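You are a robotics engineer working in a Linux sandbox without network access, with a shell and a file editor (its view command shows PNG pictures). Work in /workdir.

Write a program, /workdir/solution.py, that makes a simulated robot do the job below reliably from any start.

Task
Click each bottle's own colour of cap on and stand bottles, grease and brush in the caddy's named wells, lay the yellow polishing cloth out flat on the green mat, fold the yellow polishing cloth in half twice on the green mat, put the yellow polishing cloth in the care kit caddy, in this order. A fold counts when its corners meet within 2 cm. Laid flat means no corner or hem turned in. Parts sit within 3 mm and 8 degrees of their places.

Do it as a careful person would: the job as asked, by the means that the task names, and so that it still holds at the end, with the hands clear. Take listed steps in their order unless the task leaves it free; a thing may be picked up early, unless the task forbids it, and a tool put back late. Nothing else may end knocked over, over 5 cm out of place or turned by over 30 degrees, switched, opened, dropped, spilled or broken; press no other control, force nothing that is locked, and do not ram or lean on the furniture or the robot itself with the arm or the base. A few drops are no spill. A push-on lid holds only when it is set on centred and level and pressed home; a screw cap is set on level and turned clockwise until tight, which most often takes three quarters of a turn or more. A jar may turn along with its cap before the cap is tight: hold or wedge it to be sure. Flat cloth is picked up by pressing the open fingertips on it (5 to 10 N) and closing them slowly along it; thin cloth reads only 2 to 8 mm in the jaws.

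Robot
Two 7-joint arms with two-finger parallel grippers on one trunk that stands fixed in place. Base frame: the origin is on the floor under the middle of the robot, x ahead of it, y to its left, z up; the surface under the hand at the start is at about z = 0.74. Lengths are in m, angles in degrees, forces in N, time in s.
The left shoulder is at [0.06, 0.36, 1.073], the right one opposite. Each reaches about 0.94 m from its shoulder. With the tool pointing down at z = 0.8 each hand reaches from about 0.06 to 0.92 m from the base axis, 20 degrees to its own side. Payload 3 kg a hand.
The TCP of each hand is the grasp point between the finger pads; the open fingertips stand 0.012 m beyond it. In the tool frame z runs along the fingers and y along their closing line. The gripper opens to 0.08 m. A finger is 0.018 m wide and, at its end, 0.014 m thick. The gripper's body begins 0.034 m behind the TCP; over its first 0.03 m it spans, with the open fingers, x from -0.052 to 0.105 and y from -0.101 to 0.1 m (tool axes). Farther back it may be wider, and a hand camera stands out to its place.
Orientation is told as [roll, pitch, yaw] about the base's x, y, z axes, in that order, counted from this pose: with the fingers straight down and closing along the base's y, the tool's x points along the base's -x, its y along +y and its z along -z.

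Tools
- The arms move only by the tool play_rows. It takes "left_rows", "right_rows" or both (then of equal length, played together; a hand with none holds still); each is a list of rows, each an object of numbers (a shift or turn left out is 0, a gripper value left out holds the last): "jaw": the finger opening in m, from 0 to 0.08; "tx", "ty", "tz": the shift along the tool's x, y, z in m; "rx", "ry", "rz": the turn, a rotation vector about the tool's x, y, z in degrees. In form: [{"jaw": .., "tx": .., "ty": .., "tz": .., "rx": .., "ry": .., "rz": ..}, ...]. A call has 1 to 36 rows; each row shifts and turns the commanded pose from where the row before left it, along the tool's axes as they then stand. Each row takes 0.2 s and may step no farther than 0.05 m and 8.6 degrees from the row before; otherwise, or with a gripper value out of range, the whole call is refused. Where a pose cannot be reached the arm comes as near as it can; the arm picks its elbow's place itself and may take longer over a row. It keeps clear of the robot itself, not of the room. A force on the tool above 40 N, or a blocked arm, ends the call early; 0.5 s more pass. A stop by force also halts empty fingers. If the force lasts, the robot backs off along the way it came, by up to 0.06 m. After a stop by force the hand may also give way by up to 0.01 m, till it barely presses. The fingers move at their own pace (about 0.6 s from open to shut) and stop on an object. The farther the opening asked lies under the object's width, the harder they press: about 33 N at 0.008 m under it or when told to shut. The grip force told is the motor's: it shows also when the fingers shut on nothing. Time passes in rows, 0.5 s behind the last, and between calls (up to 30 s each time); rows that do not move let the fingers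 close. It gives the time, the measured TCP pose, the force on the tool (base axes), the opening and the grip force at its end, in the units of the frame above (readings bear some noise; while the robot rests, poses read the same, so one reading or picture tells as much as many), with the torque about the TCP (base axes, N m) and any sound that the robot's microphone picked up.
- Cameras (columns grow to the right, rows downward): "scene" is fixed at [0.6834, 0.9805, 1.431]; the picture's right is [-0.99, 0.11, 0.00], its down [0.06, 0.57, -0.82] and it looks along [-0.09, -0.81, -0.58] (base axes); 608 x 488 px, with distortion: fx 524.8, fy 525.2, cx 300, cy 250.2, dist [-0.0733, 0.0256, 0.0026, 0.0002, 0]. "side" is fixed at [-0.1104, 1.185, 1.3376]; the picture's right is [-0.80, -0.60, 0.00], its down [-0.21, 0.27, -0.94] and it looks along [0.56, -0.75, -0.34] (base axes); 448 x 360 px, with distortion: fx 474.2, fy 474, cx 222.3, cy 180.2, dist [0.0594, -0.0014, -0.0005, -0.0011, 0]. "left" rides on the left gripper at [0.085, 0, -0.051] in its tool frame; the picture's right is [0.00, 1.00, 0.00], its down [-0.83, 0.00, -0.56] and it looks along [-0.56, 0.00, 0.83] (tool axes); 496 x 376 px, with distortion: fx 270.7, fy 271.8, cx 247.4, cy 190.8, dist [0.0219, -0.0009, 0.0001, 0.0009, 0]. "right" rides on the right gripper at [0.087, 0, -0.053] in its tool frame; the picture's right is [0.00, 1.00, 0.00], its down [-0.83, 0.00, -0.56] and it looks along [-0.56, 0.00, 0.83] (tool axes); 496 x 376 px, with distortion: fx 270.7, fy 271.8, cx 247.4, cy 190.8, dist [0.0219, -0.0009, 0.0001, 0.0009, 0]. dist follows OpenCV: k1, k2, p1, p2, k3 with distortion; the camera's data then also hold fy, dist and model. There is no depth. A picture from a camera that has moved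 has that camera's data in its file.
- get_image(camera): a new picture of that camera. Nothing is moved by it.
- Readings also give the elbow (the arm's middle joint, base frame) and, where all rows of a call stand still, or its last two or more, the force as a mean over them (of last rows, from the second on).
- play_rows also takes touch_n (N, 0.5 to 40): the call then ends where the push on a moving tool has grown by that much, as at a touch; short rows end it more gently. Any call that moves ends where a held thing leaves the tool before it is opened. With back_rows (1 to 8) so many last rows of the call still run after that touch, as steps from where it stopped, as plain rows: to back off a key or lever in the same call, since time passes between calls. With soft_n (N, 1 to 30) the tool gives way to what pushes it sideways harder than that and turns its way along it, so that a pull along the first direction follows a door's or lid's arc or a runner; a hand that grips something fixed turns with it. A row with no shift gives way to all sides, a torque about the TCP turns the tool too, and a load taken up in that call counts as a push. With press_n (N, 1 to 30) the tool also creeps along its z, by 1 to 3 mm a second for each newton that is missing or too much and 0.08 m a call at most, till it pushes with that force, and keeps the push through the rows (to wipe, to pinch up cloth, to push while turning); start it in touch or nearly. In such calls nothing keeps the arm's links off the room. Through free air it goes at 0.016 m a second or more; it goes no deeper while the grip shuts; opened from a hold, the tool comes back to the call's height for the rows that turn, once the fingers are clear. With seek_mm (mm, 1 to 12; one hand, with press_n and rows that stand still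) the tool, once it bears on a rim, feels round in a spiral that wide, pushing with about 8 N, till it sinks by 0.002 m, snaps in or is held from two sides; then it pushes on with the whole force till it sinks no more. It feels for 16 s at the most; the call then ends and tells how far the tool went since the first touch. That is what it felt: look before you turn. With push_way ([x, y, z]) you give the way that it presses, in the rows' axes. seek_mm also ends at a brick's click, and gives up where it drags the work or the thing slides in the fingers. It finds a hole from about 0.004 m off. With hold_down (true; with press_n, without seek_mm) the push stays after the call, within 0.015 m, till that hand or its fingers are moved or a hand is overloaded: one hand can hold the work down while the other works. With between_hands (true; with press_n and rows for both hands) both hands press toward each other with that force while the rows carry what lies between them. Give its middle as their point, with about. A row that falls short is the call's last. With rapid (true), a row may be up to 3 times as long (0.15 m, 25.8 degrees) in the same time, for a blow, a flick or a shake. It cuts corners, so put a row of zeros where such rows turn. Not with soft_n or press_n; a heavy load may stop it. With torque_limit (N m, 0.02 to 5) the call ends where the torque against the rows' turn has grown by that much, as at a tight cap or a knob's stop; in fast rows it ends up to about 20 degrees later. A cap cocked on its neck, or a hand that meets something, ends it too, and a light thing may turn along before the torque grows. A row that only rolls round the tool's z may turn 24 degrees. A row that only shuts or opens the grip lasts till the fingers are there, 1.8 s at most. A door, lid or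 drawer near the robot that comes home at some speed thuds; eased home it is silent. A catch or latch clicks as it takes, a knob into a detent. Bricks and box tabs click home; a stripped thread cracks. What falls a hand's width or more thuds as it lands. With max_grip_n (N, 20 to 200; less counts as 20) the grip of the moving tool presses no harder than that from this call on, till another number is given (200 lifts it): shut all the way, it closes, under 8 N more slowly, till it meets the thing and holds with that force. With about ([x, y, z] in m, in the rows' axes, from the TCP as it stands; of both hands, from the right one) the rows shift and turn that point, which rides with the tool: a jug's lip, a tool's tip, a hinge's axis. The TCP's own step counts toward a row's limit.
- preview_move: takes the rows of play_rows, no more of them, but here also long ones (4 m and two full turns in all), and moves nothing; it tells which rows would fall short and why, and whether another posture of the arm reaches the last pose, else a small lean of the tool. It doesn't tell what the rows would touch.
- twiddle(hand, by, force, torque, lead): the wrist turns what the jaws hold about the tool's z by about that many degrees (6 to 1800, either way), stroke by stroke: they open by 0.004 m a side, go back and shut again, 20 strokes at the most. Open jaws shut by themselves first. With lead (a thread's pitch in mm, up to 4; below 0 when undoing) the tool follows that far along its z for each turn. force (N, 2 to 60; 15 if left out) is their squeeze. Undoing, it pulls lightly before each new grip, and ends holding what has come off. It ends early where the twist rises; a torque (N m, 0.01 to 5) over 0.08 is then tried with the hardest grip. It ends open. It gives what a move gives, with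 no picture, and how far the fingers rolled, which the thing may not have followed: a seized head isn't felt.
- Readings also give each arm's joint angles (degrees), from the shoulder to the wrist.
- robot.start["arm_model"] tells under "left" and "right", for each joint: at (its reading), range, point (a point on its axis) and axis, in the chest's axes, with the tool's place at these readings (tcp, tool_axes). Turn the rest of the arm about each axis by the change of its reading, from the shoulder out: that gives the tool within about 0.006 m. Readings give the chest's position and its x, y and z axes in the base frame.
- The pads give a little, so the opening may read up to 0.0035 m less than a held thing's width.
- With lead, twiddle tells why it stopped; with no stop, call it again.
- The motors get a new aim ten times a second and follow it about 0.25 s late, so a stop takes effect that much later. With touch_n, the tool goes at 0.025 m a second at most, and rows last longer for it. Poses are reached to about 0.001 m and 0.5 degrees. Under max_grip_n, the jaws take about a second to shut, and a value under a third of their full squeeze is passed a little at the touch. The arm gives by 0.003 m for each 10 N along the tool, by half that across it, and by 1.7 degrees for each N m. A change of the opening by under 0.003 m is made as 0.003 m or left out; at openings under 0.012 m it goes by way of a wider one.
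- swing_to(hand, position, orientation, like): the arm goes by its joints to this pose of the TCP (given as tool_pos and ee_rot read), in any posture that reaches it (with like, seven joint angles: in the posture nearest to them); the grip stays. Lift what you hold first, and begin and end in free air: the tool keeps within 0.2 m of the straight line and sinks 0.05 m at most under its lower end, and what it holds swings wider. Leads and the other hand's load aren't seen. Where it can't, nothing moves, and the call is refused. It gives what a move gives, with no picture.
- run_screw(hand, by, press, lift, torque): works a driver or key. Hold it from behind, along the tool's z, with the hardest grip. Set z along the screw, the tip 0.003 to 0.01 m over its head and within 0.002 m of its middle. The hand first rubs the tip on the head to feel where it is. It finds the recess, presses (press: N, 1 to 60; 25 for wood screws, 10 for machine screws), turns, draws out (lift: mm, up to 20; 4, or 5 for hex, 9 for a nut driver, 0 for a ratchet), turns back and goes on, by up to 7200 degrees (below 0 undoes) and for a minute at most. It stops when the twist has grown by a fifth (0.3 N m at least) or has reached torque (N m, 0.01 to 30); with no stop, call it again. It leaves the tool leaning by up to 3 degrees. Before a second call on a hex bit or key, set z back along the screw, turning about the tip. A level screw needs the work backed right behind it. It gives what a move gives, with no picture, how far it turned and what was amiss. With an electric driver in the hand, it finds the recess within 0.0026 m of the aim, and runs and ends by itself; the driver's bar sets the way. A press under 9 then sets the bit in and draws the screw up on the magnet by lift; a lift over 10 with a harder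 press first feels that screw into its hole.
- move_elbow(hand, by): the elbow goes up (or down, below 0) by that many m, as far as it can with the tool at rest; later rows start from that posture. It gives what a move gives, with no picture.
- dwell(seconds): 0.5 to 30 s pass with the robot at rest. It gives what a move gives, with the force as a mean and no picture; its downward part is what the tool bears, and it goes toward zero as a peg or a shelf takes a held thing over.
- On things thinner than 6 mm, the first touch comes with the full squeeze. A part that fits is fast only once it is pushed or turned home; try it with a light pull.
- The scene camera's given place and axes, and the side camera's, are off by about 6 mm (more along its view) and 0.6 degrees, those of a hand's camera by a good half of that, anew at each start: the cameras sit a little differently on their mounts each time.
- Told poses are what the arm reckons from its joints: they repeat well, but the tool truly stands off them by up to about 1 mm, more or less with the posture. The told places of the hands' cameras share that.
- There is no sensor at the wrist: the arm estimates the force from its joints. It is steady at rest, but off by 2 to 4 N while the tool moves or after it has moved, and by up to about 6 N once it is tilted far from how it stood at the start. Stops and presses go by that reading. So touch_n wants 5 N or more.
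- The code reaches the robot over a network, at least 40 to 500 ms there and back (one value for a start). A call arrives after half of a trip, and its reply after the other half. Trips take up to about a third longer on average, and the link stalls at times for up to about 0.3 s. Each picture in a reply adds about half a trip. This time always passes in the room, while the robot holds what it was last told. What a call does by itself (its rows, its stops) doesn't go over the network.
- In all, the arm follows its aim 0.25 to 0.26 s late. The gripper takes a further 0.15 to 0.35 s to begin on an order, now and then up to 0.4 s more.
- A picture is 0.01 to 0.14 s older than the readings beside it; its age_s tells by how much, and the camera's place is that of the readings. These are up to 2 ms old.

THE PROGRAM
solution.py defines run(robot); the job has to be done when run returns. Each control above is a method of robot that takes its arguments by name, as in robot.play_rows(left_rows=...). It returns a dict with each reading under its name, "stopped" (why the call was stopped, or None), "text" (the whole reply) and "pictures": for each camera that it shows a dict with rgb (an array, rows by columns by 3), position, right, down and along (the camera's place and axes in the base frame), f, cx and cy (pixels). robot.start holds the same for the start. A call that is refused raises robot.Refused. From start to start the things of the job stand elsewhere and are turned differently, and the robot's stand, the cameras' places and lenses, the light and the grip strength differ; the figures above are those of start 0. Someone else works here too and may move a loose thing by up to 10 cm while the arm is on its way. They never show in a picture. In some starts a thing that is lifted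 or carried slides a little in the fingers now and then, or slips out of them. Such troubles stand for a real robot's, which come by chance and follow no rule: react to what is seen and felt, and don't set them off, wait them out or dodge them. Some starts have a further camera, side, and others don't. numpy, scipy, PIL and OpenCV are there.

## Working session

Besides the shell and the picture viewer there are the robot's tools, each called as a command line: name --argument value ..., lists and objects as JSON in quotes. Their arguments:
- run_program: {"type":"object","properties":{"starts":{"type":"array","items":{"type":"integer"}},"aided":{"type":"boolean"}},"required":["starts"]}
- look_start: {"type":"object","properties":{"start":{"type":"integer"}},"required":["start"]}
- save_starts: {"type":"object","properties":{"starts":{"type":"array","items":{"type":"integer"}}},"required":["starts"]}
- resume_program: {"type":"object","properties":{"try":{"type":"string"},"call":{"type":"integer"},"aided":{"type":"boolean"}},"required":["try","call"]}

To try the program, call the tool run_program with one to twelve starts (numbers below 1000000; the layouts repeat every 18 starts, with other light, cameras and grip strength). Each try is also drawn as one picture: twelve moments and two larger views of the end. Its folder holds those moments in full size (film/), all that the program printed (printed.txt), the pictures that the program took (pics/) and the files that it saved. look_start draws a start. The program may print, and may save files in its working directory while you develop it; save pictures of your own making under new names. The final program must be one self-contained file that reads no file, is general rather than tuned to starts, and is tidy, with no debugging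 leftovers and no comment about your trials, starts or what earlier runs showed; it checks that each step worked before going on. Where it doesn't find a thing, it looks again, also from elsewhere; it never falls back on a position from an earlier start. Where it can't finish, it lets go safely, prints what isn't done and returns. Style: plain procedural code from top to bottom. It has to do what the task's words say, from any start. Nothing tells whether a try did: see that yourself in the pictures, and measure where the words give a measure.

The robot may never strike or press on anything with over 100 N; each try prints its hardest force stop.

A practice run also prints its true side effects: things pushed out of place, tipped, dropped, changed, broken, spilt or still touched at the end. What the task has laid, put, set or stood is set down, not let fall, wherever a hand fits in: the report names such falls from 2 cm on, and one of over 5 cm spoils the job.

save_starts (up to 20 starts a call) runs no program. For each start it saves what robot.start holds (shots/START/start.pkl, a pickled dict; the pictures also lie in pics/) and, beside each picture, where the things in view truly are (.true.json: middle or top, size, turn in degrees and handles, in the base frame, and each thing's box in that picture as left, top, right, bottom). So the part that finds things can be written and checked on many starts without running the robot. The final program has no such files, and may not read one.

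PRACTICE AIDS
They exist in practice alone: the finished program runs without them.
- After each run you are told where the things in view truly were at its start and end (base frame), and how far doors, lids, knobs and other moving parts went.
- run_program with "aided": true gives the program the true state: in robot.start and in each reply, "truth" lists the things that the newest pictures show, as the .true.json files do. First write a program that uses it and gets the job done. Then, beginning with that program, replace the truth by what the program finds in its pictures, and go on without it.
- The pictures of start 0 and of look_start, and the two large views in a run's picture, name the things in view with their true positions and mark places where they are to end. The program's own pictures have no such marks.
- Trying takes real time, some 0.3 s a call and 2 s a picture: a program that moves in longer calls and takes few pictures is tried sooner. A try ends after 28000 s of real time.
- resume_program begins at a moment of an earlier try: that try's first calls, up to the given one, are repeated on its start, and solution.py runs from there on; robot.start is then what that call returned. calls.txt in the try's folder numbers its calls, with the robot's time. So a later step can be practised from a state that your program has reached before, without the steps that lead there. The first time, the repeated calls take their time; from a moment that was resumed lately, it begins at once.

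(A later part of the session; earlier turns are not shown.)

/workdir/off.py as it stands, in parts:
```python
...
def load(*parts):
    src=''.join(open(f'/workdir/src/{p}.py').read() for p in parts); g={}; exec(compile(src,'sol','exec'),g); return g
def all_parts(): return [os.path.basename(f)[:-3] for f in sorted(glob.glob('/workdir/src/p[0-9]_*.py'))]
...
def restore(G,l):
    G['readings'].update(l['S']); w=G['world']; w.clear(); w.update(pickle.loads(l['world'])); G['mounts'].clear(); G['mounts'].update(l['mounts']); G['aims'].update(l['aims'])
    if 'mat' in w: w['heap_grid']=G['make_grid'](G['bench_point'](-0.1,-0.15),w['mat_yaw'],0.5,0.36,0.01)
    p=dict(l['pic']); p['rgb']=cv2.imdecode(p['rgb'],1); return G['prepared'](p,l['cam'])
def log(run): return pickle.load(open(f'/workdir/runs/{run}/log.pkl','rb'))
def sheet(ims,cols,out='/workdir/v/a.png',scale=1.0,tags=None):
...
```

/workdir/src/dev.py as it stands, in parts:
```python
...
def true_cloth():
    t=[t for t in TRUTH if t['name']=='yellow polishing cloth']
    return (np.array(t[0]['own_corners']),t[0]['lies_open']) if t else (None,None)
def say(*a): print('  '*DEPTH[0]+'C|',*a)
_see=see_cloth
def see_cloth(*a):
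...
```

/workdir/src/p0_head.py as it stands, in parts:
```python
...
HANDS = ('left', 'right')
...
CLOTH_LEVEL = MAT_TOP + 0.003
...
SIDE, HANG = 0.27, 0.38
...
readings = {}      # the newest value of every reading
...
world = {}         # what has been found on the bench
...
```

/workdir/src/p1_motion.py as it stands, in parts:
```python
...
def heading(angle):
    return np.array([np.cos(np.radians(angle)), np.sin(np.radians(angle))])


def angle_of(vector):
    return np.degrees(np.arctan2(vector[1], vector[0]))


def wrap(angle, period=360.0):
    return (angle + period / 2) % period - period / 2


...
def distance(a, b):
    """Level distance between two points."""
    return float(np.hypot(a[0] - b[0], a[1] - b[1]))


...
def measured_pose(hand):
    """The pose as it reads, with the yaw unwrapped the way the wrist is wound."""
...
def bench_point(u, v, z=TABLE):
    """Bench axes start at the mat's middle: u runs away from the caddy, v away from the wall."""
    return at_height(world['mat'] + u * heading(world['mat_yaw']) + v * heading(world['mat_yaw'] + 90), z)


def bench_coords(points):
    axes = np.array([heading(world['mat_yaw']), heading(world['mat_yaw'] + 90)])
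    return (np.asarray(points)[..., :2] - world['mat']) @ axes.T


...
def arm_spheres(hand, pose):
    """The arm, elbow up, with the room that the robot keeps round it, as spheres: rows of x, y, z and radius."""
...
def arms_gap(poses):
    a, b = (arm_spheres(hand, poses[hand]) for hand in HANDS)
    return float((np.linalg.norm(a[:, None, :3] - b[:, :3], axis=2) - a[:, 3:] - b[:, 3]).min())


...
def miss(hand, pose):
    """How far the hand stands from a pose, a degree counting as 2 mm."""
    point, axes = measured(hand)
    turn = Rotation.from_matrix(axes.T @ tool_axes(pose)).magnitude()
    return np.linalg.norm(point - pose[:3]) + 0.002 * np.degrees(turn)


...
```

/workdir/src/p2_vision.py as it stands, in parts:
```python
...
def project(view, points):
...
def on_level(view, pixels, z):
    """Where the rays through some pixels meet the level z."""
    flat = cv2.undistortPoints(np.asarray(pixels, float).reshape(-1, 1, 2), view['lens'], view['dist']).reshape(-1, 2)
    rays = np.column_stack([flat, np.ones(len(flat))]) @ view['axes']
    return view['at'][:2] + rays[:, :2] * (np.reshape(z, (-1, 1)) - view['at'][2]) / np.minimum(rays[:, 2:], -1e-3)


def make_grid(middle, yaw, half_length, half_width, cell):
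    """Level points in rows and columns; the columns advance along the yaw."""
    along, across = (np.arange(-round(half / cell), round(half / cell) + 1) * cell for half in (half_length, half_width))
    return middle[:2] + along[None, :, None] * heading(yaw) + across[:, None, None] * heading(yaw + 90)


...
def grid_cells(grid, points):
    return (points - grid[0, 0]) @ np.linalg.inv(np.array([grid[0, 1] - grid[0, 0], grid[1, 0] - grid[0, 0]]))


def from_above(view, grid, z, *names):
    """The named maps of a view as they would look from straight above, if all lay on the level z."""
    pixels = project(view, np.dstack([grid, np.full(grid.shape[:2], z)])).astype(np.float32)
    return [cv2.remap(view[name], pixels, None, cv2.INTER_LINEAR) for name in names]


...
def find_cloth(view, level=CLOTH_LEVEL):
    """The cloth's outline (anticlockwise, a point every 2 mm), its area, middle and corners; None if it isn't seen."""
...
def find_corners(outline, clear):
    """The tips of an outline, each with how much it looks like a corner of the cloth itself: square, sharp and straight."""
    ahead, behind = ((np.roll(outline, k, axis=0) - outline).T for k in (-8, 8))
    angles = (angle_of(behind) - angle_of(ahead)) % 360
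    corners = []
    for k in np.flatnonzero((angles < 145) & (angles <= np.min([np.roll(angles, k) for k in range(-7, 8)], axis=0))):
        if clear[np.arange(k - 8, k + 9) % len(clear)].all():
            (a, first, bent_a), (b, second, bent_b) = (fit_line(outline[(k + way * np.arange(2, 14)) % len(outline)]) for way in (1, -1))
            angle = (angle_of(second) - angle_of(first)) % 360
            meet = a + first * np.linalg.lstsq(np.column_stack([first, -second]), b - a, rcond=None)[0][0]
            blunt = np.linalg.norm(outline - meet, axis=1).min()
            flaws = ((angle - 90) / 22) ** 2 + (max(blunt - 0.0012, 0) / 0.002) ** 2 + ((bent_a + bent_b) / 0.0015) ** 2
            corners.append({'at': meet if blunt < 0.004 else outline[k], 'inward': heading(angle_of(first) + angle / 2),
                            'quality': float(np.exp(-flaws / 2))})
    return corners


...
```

```bash
cd /workdir; cat > t35.py <<'E'
# top-down crops of the cloth at every see_cloth: t35.py RUN[,RUN] [cols] [size]
from off import *
import sys
G=load(*all_parts()); globals().update(G)
ims=[];tags=[]; S=int(sys.argv[3]) if len(sys.argv)>3 else 220
for run in sys.argv[1].split(','):
    run,*sel=run.split(':'); L=log(run)
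    for k,l in enumerate(L):
        if 'see_cloth' not in l['by'] or (sel and not int(sel[0])<=k<int(sel[1])): continue
        v=restore(G,l); cl=find_cloth(v)
        if not cl: continue
        lo,hi=bench_coords(cl['outline']).min(0),bench_coords(cl['outline']).max(0)
        g=make_grid(bench_point(*(lo+hi)/2),world['mat_yaw'],0.185,0.185,0.37/S)[::-1]
        im=np.clip(from_above(v,g,CLOTH_LEVEL,'rgb')[0],0,255).astype(np.uint8).copy(); px=lambda p:tuple(int(x) for x in grid_cells(g,p[:2]))
        for c in cl['corners']:
            if c['quality']>0.3: cv2.putText(im,'%d'%(10*c['quality']),px(c['at']-0.012*c['inward']),0,0.35,(255,255,255),1)
        t=[t for t in (l['truth'] or []) if t['name']=='yellow polishing cloth']
        for j,c in enumerate(t[0]['own_corners'] if t else []):
            p=px(on_level(v,project(v,np.array(c)),CLOTH_LEVEL)[0]); cv2.circle(im,p,3,(255,0,0),1); cv2.putText(im,str(j),(p[0]+3,p[1]+10),0,0.4,(0,0,255),1)
        ims.append(im); tags.append(f"{run[9:]}#{k}")
sheet(ims,int(sys.argv[2]) if len(sys.argv)>2 else 7,tags=tags)
E
python3 t35.py 050_start2,050_start4,050_start7 7 220
```

```text
(no output)
```

View /workdir/v/a.png

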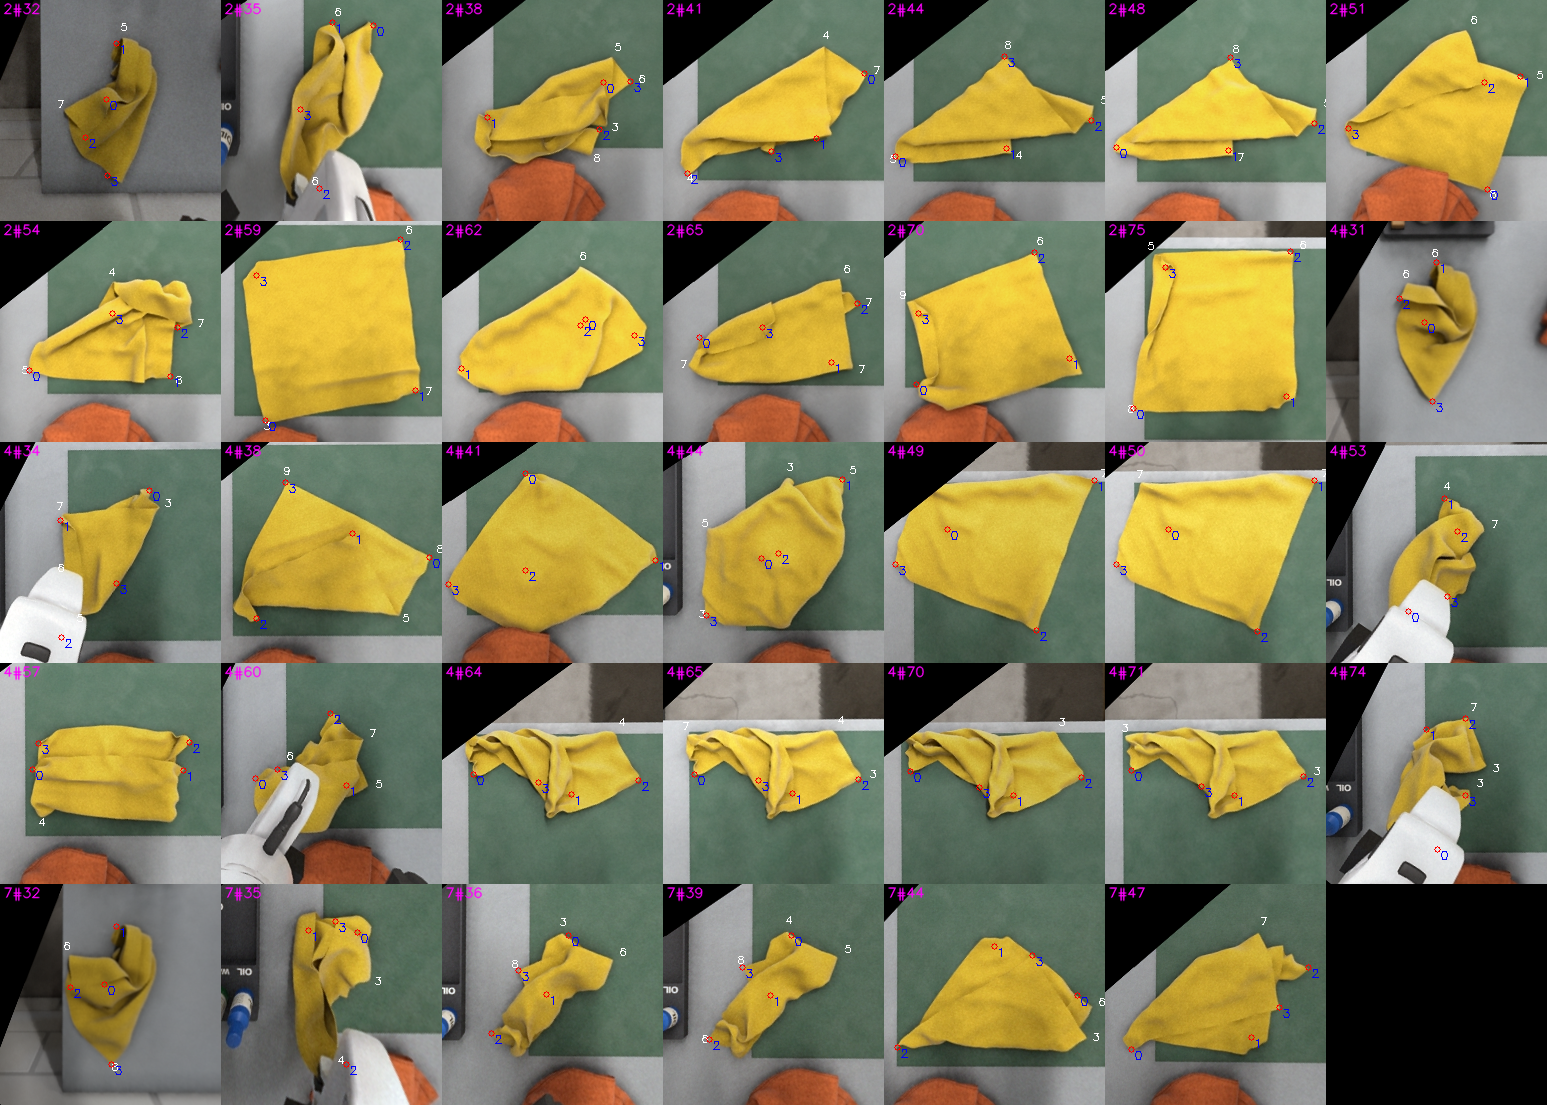

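```bash
cd /workdir; cat > t36.py <<'E'
from off import *
import sys
G=load(*all_parts()); globals().update(G)
for run in sys.argv[1:]:
    L=log(run); restore(G,L[-1]); C=pickle.load(open(f'runs/{run}/calls.pkl','rb')); n=0; last=-99
    for i,c in enumerate(C):
        S=c['S']; readings.update(S)
        bad=S['stopped'] and 'as much' not in S['stopped'] or 'out of reach' in S['text'] or 'leant' in S['text'] or max(miss(h,c['aims'][h]) for h in HANDS)>0.012 and not S['stopped'] and 'press_n' not in c['a']
        if bad and S['t']>last+15:
            last=S['t']; P={h:measured_pose(h) for h in HANDS}
            print(run[4:],S['t'],[b for b in c['by'] if b not in('move','move_hands','g','call')][-3:],c['a'],'gap %.3f'%arms_gap(P),[l[:110] for l in S['text'].split('\n') if 'reach' in l or 'leant' in l][:1])
            for h in HANDS:
                if miss(h,c['aims'][h])>0.004 or 'leant' in S['text'] or 'other arm' in S['text']: print('    ',h[0],bench_coords(P[h]).round(2),P[h][2:].round(2),'miss %.3f'%miss(h,c['aims'][h]),np.round(S[h+'_joint angles']).astype(int),'elbow off',(np.array(S[h+'_elbow'])-arm_spheres(h,P[h])[3,:3]).round(2))
E
python3 t36.py 050_start0 050_start5 050_start9 050_start8 050_start2 050_start4 050_start13 | cut -c1-230
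```

```text
start0 74.8 ['persist', 'click_cap', 'let_go'] {'left_rows': 4} gap 0.233 []
     l [-0.24 -0.19] [  0.89 -25.4   -0.23   0.22] miss 0.012 [20 33  5 99 -4 48  2] elbow off [ 0.    0.01 -0.  ]
start5 102.6 ['persist', 'click_cap', 'let_go'] {'right_rows': 3} gap 0.455 []
     r [-0.27 -0.17] [ 0.89 25.1  -0.58  0.06] miss 0.013 [22 48  9 73 -7 60  7] elbow off [ 0.01 -0.02 -0.  ]
start9 247.1 ['take_both_corners', 'pinch', 'pinch'] {'left_rows': 19, 'right_rows': 19, 'press_n': 8, 'max_grip_n': 20} gap 0.006 ['the right forearm leant on something, up to 21 N']
     l [-0.39 -0.23] [  0.76 -74.6    0.49  -0.28] miss 0.021 [ 23  59  20  78 -24  47 -25] elbow off [ 0.03  0.04 -0.01]
     r [-0.39 -0.43] [  0.75 -44.9    0.35  -0.07] miss 0.023 [ 7 57  5 79 -6 44 58] elbow off [ 0.   -0.01 -0.  ]
start8 264.0 ['take_both_corners', 'pinch', 'pinch'] {'right_rows': 6, 'left_rows': 6} gap 0.026 ['left hand out of reach, approached as far as the arm can: row 1 (row 1: the arm would meet the other arm; shor']
     l [-0.4  -0.25] [  0.84 -54.89   3.59  -4.93] miss 0.081 [ 34  48   6  82  -4  44 -14] elbow off [ 0.01  0.01 -0.  ]
     r [-0.43 -0.43] [  0.84 -39.9    0.13   0.15] miss 0.074 [ 19  43 -13  91  13  47  41] elbow off [-0.01  0.03 -0.  ]
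start8 291.3 ['take_both_corners', 'pinch', 'pinch'] {'left_rows': 19, 'right_rows': 19, 'press_n': 8, 'max_grip_n': 20} gap 0.017 ['the right forearm leant on something, up to 31 N']
     l [-0.41 -0.25] [  0.76 -54.6    3.53  -4.97] miss 0.014 [  8  70  45  76 -54  50  10] elbow off [ 0.07  0.1  -0.05]
     r [-0.41 -0.44] [  0.76 -40.8    0.3   -0.26] miss 0.018 [16 54 -9 84 11 42 44] elbow off [-0.    0.03 -0.  ]
start8 350.7 ['pinch', 'travel', 'raise_elbow'] {'hand': 'left', 'by': 0.3} gap 0.013 ['left hand out of reach, approached as far as the arm can: row 1']
start8 463.0 ['take_both_corners', 'pinch', 'pinch'] {'left_rows': 19, 'right_rows': 19, 'press_n': 8, 'max_grip_n': 20} gap 0.041 ['the right forearm leant on something, up to 41 N']
     l [-0.19  0.14] [  0.76 -33.77  10.47  -6.65] miss 0.015 [ -8  27  18 147  34  -5 -60] elbow off [ 0.    0.02 -0.  ]
     r [-0.15 -0.04] [ 0.76 10.96 17.4   3.77] miss 0.014 [ 38  77  14  45 -31  46  47] elbow off [ 0.01 -0.02 -0.  ]
start2 332.6 ['lay_by_two', 'hang_taut', 'hang_taut'] {'left_rows': 36, 'touch_n': 5} gap 0.063 []
     l [ 0.07 -0.15] [   1.04 -134.95   10.05   -4.49] miss 0.029 [ -12   50   24   54  -16   69 -127] elbow off [ 0.    0.03 -0.01]
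start2 432.9 ['look_at', 'travel', 'raise_elbow'] {'hand': 'left', 'by': 0.3} gap 0.343 ['left hand out of reach, approached as far as the arm can: row 1']
start2 514.4 ['look_at', 'travel', 'raise_elbow'] {'hand': 'left', 'by': 0.3} gap 0.342 ['left hand out of reach, approached as far as the arm can: row 1']
start2 693.3 ['look_at', 'travel', 'raise_elbow'] {'hand': 'left', 'by': 0.3} gap 0.340 ['left hand out of reach, approached as far as the arm can: row 1']
start4 269.1 ['spread_cloth', 'take_second_corner', 'release'] {'left_rows': 11} gap 0.106 []
     l [ 0.07 -0.08] [   0.89 -135.11   25.68  -15.56] miss 0.014 [  -5   53   10   74   15   28 -148] elbow off [ 0.    0.01 -0.  ]
     r [-0.2  -0.11] [  0.76 224.86   3.89   2.61] miss 0.005 [  21   74   27   51  -32   56 -179] elbow off [ 0.02 -0.03 -0.01]
start4 496.5 ['spread_cloth', 'take_second_corner', 'release'] {'left_rows': 11, 'right_rows': 11} gap 0.078 []
     l [ 0.03 -0.09] [   0.89 -135.18   10.35  -15.9 ] miss 0.013 [ -10   56   22   66   -3   49 -133] elbow off [ 0.    0.04 -0.01]
start13 234.7 ['look_at', 'travel', 'raise_elbow'] {'hand': 'right', 'by': 0.3} gap 0.282 ['right hand out of reach, approached as far as the arm can: row 1']
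start13 785.3 ['spread_cloth', 'take_second_corner', 'release'] {'right_rows': 11} gap 0.146 []
     r [-0.18 -0.2 ] [  0.89 -79.9   -0.37   0.34] miss 0.013 [  9  14 -12 130   6  36  73] elbow off [0.   0.02 0.  ]
```

```bash
cd /workdir; cat > t37.py <<'E'
# t37.py RUN:i,j RUN:k ... cols scale   (whole pictures)
from off import *
import sys
G=load(*all_parts()); globals().update(G)
ims=[];tags=[]
for a in sys.argv[1:-2]:
    run,idx=a.split(':'); L=log(run)
    for k in map(int,idx.split(',')):
        l=L[k]; v=restore(G,l); im=np.clip(v['rgb'],0,255).astype(np.uint8).copy(); t=[t for t in (l['truth'] or []) if t['name']=='yellow polishing cloth']
        for j,c in enumerate(t[0]['own_corners'] if t else []):
            p=project(v,np.array(c)); cv2.circle(im,tuple(int(x) for x in p),4,(255,0,0),1); cv2.putText(im,str(j),(int(p[0])+4,int(p[1])),0,0.45,(0,0,255),1)
        ims.append(cv2.resize(im,(496,376)) if l['cam']=='scene' else im); tags.append(f"{run[9:]}#{k}")
sheet(ims,int(sys.argv[-2]),scale=float(sys.argv[-1]),tags=tags)
E
python3 t37.py 050_start9:34 050_start8:42,59 050_start2:58,74 050_start4:37,48 050_start13:40 4 0.75; cut -c1-150 runs/020_start1/out.txt | head -20
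```

```text
#1 a 0.004 b 0.010 turn 0 jaw 0.040 press 7 grip 40 | corner z 0.008 moved 0.000 | w 0.0017 0.0017 z 0.7560 lean 0| corner-tcp along -0.002 inw 0.000 
#4 a 0.004 b 0.010 turn 0 jaw 0.040 press 0 grip 20 | corner z 0.018 moved 0.004 | w 0.0026 0.0026 z 0.7562 lean 0| corner-tcp along -0.009 inw -0.000
#7 a 0.004 b 0.004 turn 0 jaw 0.040 press 7 grip 20 | corner z 0.001 moved 0.000 | w 0.0023 0.0023 z 0.7559 lean 0| corner-tcp along -0.003 inw -0.001
#10 a 0.004 b 0.016 turn 0 jaw 0.040 press 7 grip 20 | corner z 0.001 moved 0.001 | w 0.0026 0.0026 z 0.7561 lean 0| corner-tcp along -0.010 inw -0.00
#13 a -0.002 b 0.008 turn 0 jaw 0.040 press 7 grip 20 | corner z 0.003 moved 0.001 | w 0.0026 0.0026 z 0.7570 lean 10| corner-tcp along -0.007 inw -0.
#16 a 0.010 b 0.008 turn 0 jaw 0.040 press 7 grip 20 | corner z 0.002 moved 0.001 | w 0.0029 0.0029 z 0.7569 lean 10| corner-tcp along -0.005 inw -0.0
#19 a 0.004 b 0.008 turn 0 jaw 0.030 press 7 grip 20 | corner z -0.001 moved 0.004 | w 0.0023 0.0023 z 0.7551 lean 10| corner-tcp along -0.007 inw -0.
#22 a 0.004 b 0.008 turn 0 jaw 0.050 press 7 grip 20 | corner z -0.001 moved 0.002 | w 0.0020 0.0020 z 0.7550 lean 10| corner-tcp along 0.003 inw 0.00
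Traceback (most recent call last):
  File "solution.py", line 1502, in run
    try: (resumed if STATE else _run)(r)
         ~~~~~~~~~~~~~~~~~~~~~~~~~~~~^^^
  File "solution.py", line 1497, in resumed
    exec(RESUME)
    ~~~~^^^^^^^^
  File "<string>", line 1, in <module>
  File "solution.py", line 1572, in exp4
    trial('left',1,2,a,b,turn,jaw,press,grip)
    ~~~~~^^^^^^^^^^^^^^^^^^^^^^^^^^^^^^^^^^^^
  File "solution.py", line 1560, in trial
```

View /workdir/v/a.png

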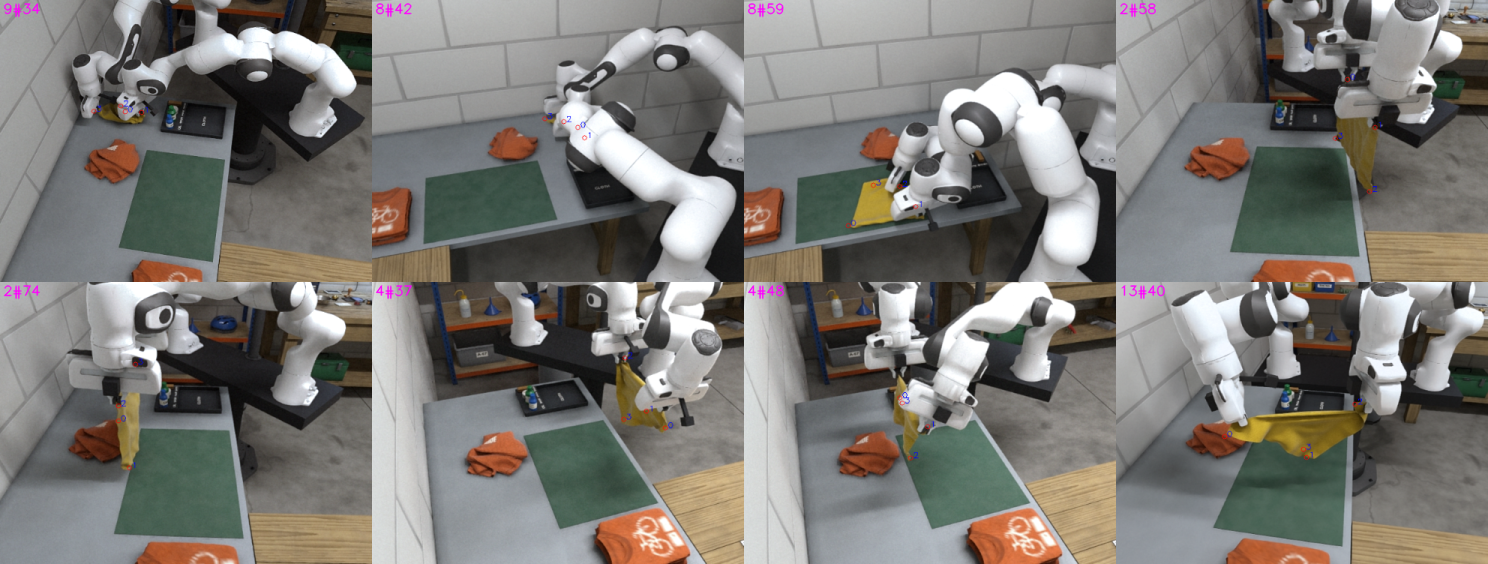

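```bash
cd /workdir; python3 - <<'E'
from off import *
G=load(*all_parts()); globals().update(G)
for run,t,h in (('050_start0',74.8,'left'),('050_start5',102.6,'right'),('050_start4',269.1,'left'),('050_start13',785.3,'right')):
    L=log(run); restore(G,L[-1]); C=pickle.load(open(f'runs/{run}/calls.pkl','rb')); i=[k for k,c in enumerate(C) if abs(c['S']['t']-t)<0.06][0]
    for c in C[i-3:i+2]:
        S=c['S']; print(S['t'],c['a'],'pos',S[h+'_tool_pos'],'aim',c['aims'][h][:3].round(4),'F',S[h+'_force'],(S['stopped'] or '')[:60])
    print()
E
```

```text
69.4 {'left_rows': 8, 'touch_n': 5} pos [0.6704, 0.0796, 0.8302] aim [0.67   0.0802 0.825 ] F [-0.4, -0.9, 2.2] stopped in row 8 (left hand): the force on the tool changed 
71.2 {'left_rows': 6, 'touch_n': 18} pos [0.6717, 0.0795, 0.8292] aim [0.67   0.0802 0.819 ] F [-3.5, -0.4, 16.9] 
73.3 {'left_rows': 2} pos [0.6716, 0.0797, 0.8293] aim [0.67   0.0802 0.819 ] F [0.4, -0.3, 0.9] 
74.8 {'left_rows': 4} pos [0.6683, 0.0813, 0.8891] aim [0.67   0.0802 0.9   ] F [0.0, 0.5, 0.4] 
77.2 {'left_rows': 8} pos [0.4937, 0.1873, 1.0396] aim [0.4949 0.1873 1.0402] F [-1.2, 0.4, 0.1] 

97.2 {'right_rows': 8, 'touch_n': 5} pos [0.7192, -0.0023, 0.8401] aim [ 0.7186 -0.0023  0.8348] F [0.6, 0.8, 1.8] stopped in row 8 (right hand): the force on the tool changed
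99.0 {'right_rows': 6, 'touch_n': 18} pos [0.7195, -0.0013, 0.8388] aim [ 0.7186 -0.0023  0.8288] F [-2.6, -0.1, 15.6] 
101.3 {'right_rows': 2} pos [0.7194, -0.0014, 0.8389] aim [ 0.7186 -0.0023  0.8288] F [1.0, -0.6, -0.2] 
102.6 {'right_rows': 3} pos [0.7172, -0.0039, 0.8887] aim [ 0.7186 -0.0023  0.9   ] F [-0.7, -0.5, -1.2] 
106.8 {'right_rows': 14} pos [0.4405, -0.3582, 1.0996] aim [ 0.4402 -0.3599  1.1   ] F [-0.4, 0.9, 1.3] 

258.5 {'left_rows': 21, 'touch_n': 5} pos [0.7121, 0.5067, 1.0419] aim [0.7117 0.5065 1.042 ] F [0.9, 0.2, -1.2] 
265.2 {'left_rows': 30, 'right_rows': 30} pos [0.9105, 0.2957, 0.7629] aim [0.9097 0.2944 0.758 ] F [2.1, 1.4, 8.2] 
266.4 {'left_rows': 3} pos [0.9131, 0.2931, 0.7656] aim [0.9097 0.2944 0.758 ] F [5.0, -0.8, 16.9] 
269.1 {'left_rows': 11} pos [0.8849, 0.3081, 0.8876] aim [0.888  0.3075 0.9   ] F [1.2, -0.4, -2.9] 
271.5 {'left_rows': 9, 'right_rows': 9} pos [0.8854, 0.3071, 0.7678] aim [0.8849 0.3081 0.767 ] F [1.2, -0.6, 2.1] 

775.0 {'right_rows': 15, 'touch_n': 5} pos [0.8267, -0.3522, 1.0121] aim [ 0.827  -0.3542  1.012 ] F [0.8, 3.9, -0.4] 
780.8 {'left_rows': 25, 'right_rows': 25} pos [0.5996, -0.3853, 0.7626] aim [ 0.5968 -0.3846  0.7564] F [3.5, 3.5, 12.4] 
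782.5 {'right_rows': 3} pos [0.5994, -0.3845, 0.7611] aim [ 0.5968 -0.3846  0.7564] F [4.8, 2.6, 23.8] 
785.3 {'right_rows': 11} pos [0.5929, -0.3861, 0.8889] aim [ 0.5968 -0.3846  0.9   ] F [0.4, -0.1, 0.1] 
```

```bash
cd /workdir; python3 - <<'E'
s=open('src/p2_vision.py').read()
s=s.replace("""                            'quality': float(np.exp(-flaws / 2))})
    return corners
""","""                            'quality': float(np.exp(-flaws / 2)), 'index': k})
    return corners


def hem_flaws(cloth, a, b):
    \"\"\"How little the outline, going anticlockwise from one tip to another, looks like one whole hem; under 6 it does.\"\"\"
    line, outline = angle_of(b['at'] - a['at']), np.roll(cloth['outline'], -a['index'], axis=0)
    bend = np.abs((outline[:(b['index'] - a['index']) % len(outline)] - a['at']) @ heading(line + 90)).max()
    skews = wrap(np.array([angle_of(a['inward']) - 45, angle_of(b['inward']) - 135]) - line)
    return ((distance(a['at'], b['at']) - SIDE + 0.003) / 0.011) ** 2 + (bend / 0.016) ** 2 + ((skews / 16) ** 2).sum() + 2 - a['quality'] - b['quality']
""")
open('src/p2_vision.py','w').write(s)
E
cat > t38.py <<'E'
from off import *
import sys
G=load(*all_parts()); globals().update(G)
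R=[]
for run in sys.argv[1:]:
    for k,l in enumerate(log(run)):
        t=[t for t in (l['truth'] or []) if t['name']=='yellow polishing cloth']
        if 'see_cloth' not in l['by'] or not t: continue
        v=restore(G,l)
        if world['pinched']: continue
        cl=find_cloth(v); C=np.array(t[0]['own_corners']); ids=lambda p:min((round(distance(p,c)*1000),j) for j,c in enumerate(C))
        for a,b in itertools.permutations(cl['corners'],2):
            f=hem_flaws(cl,a,b); (da,ia),(db,ib)=ids(a['at']),ids(b['at']); true=max(da,db)<12 and (ia-ib)%2
            if f<7 or (true and f<40): R.append((round(f,1),'T' if true else 'f',run[9:]+'#%d'%k,max(da,db),round(cl['area']/SIDE**2,2),round(distance(a['at'],b['at']),3)))
print('; '.join(' '.join(map(str,r)) for r in sorted(R)))
E
python3 t38.py 050_start2 050_start4 050_start7 050_start8 050_start13 050_start9 033_start1 034_start1
```

```text
Traceback (most recent call last):
  File "/workdir/t38.py", line 12, in <module>
    for a,b in itertools.permutations(cl['corners'],2):
                                      ~~^^^^^^^^^^^
TypeError: 'NoneType' object is not subscriptable
```

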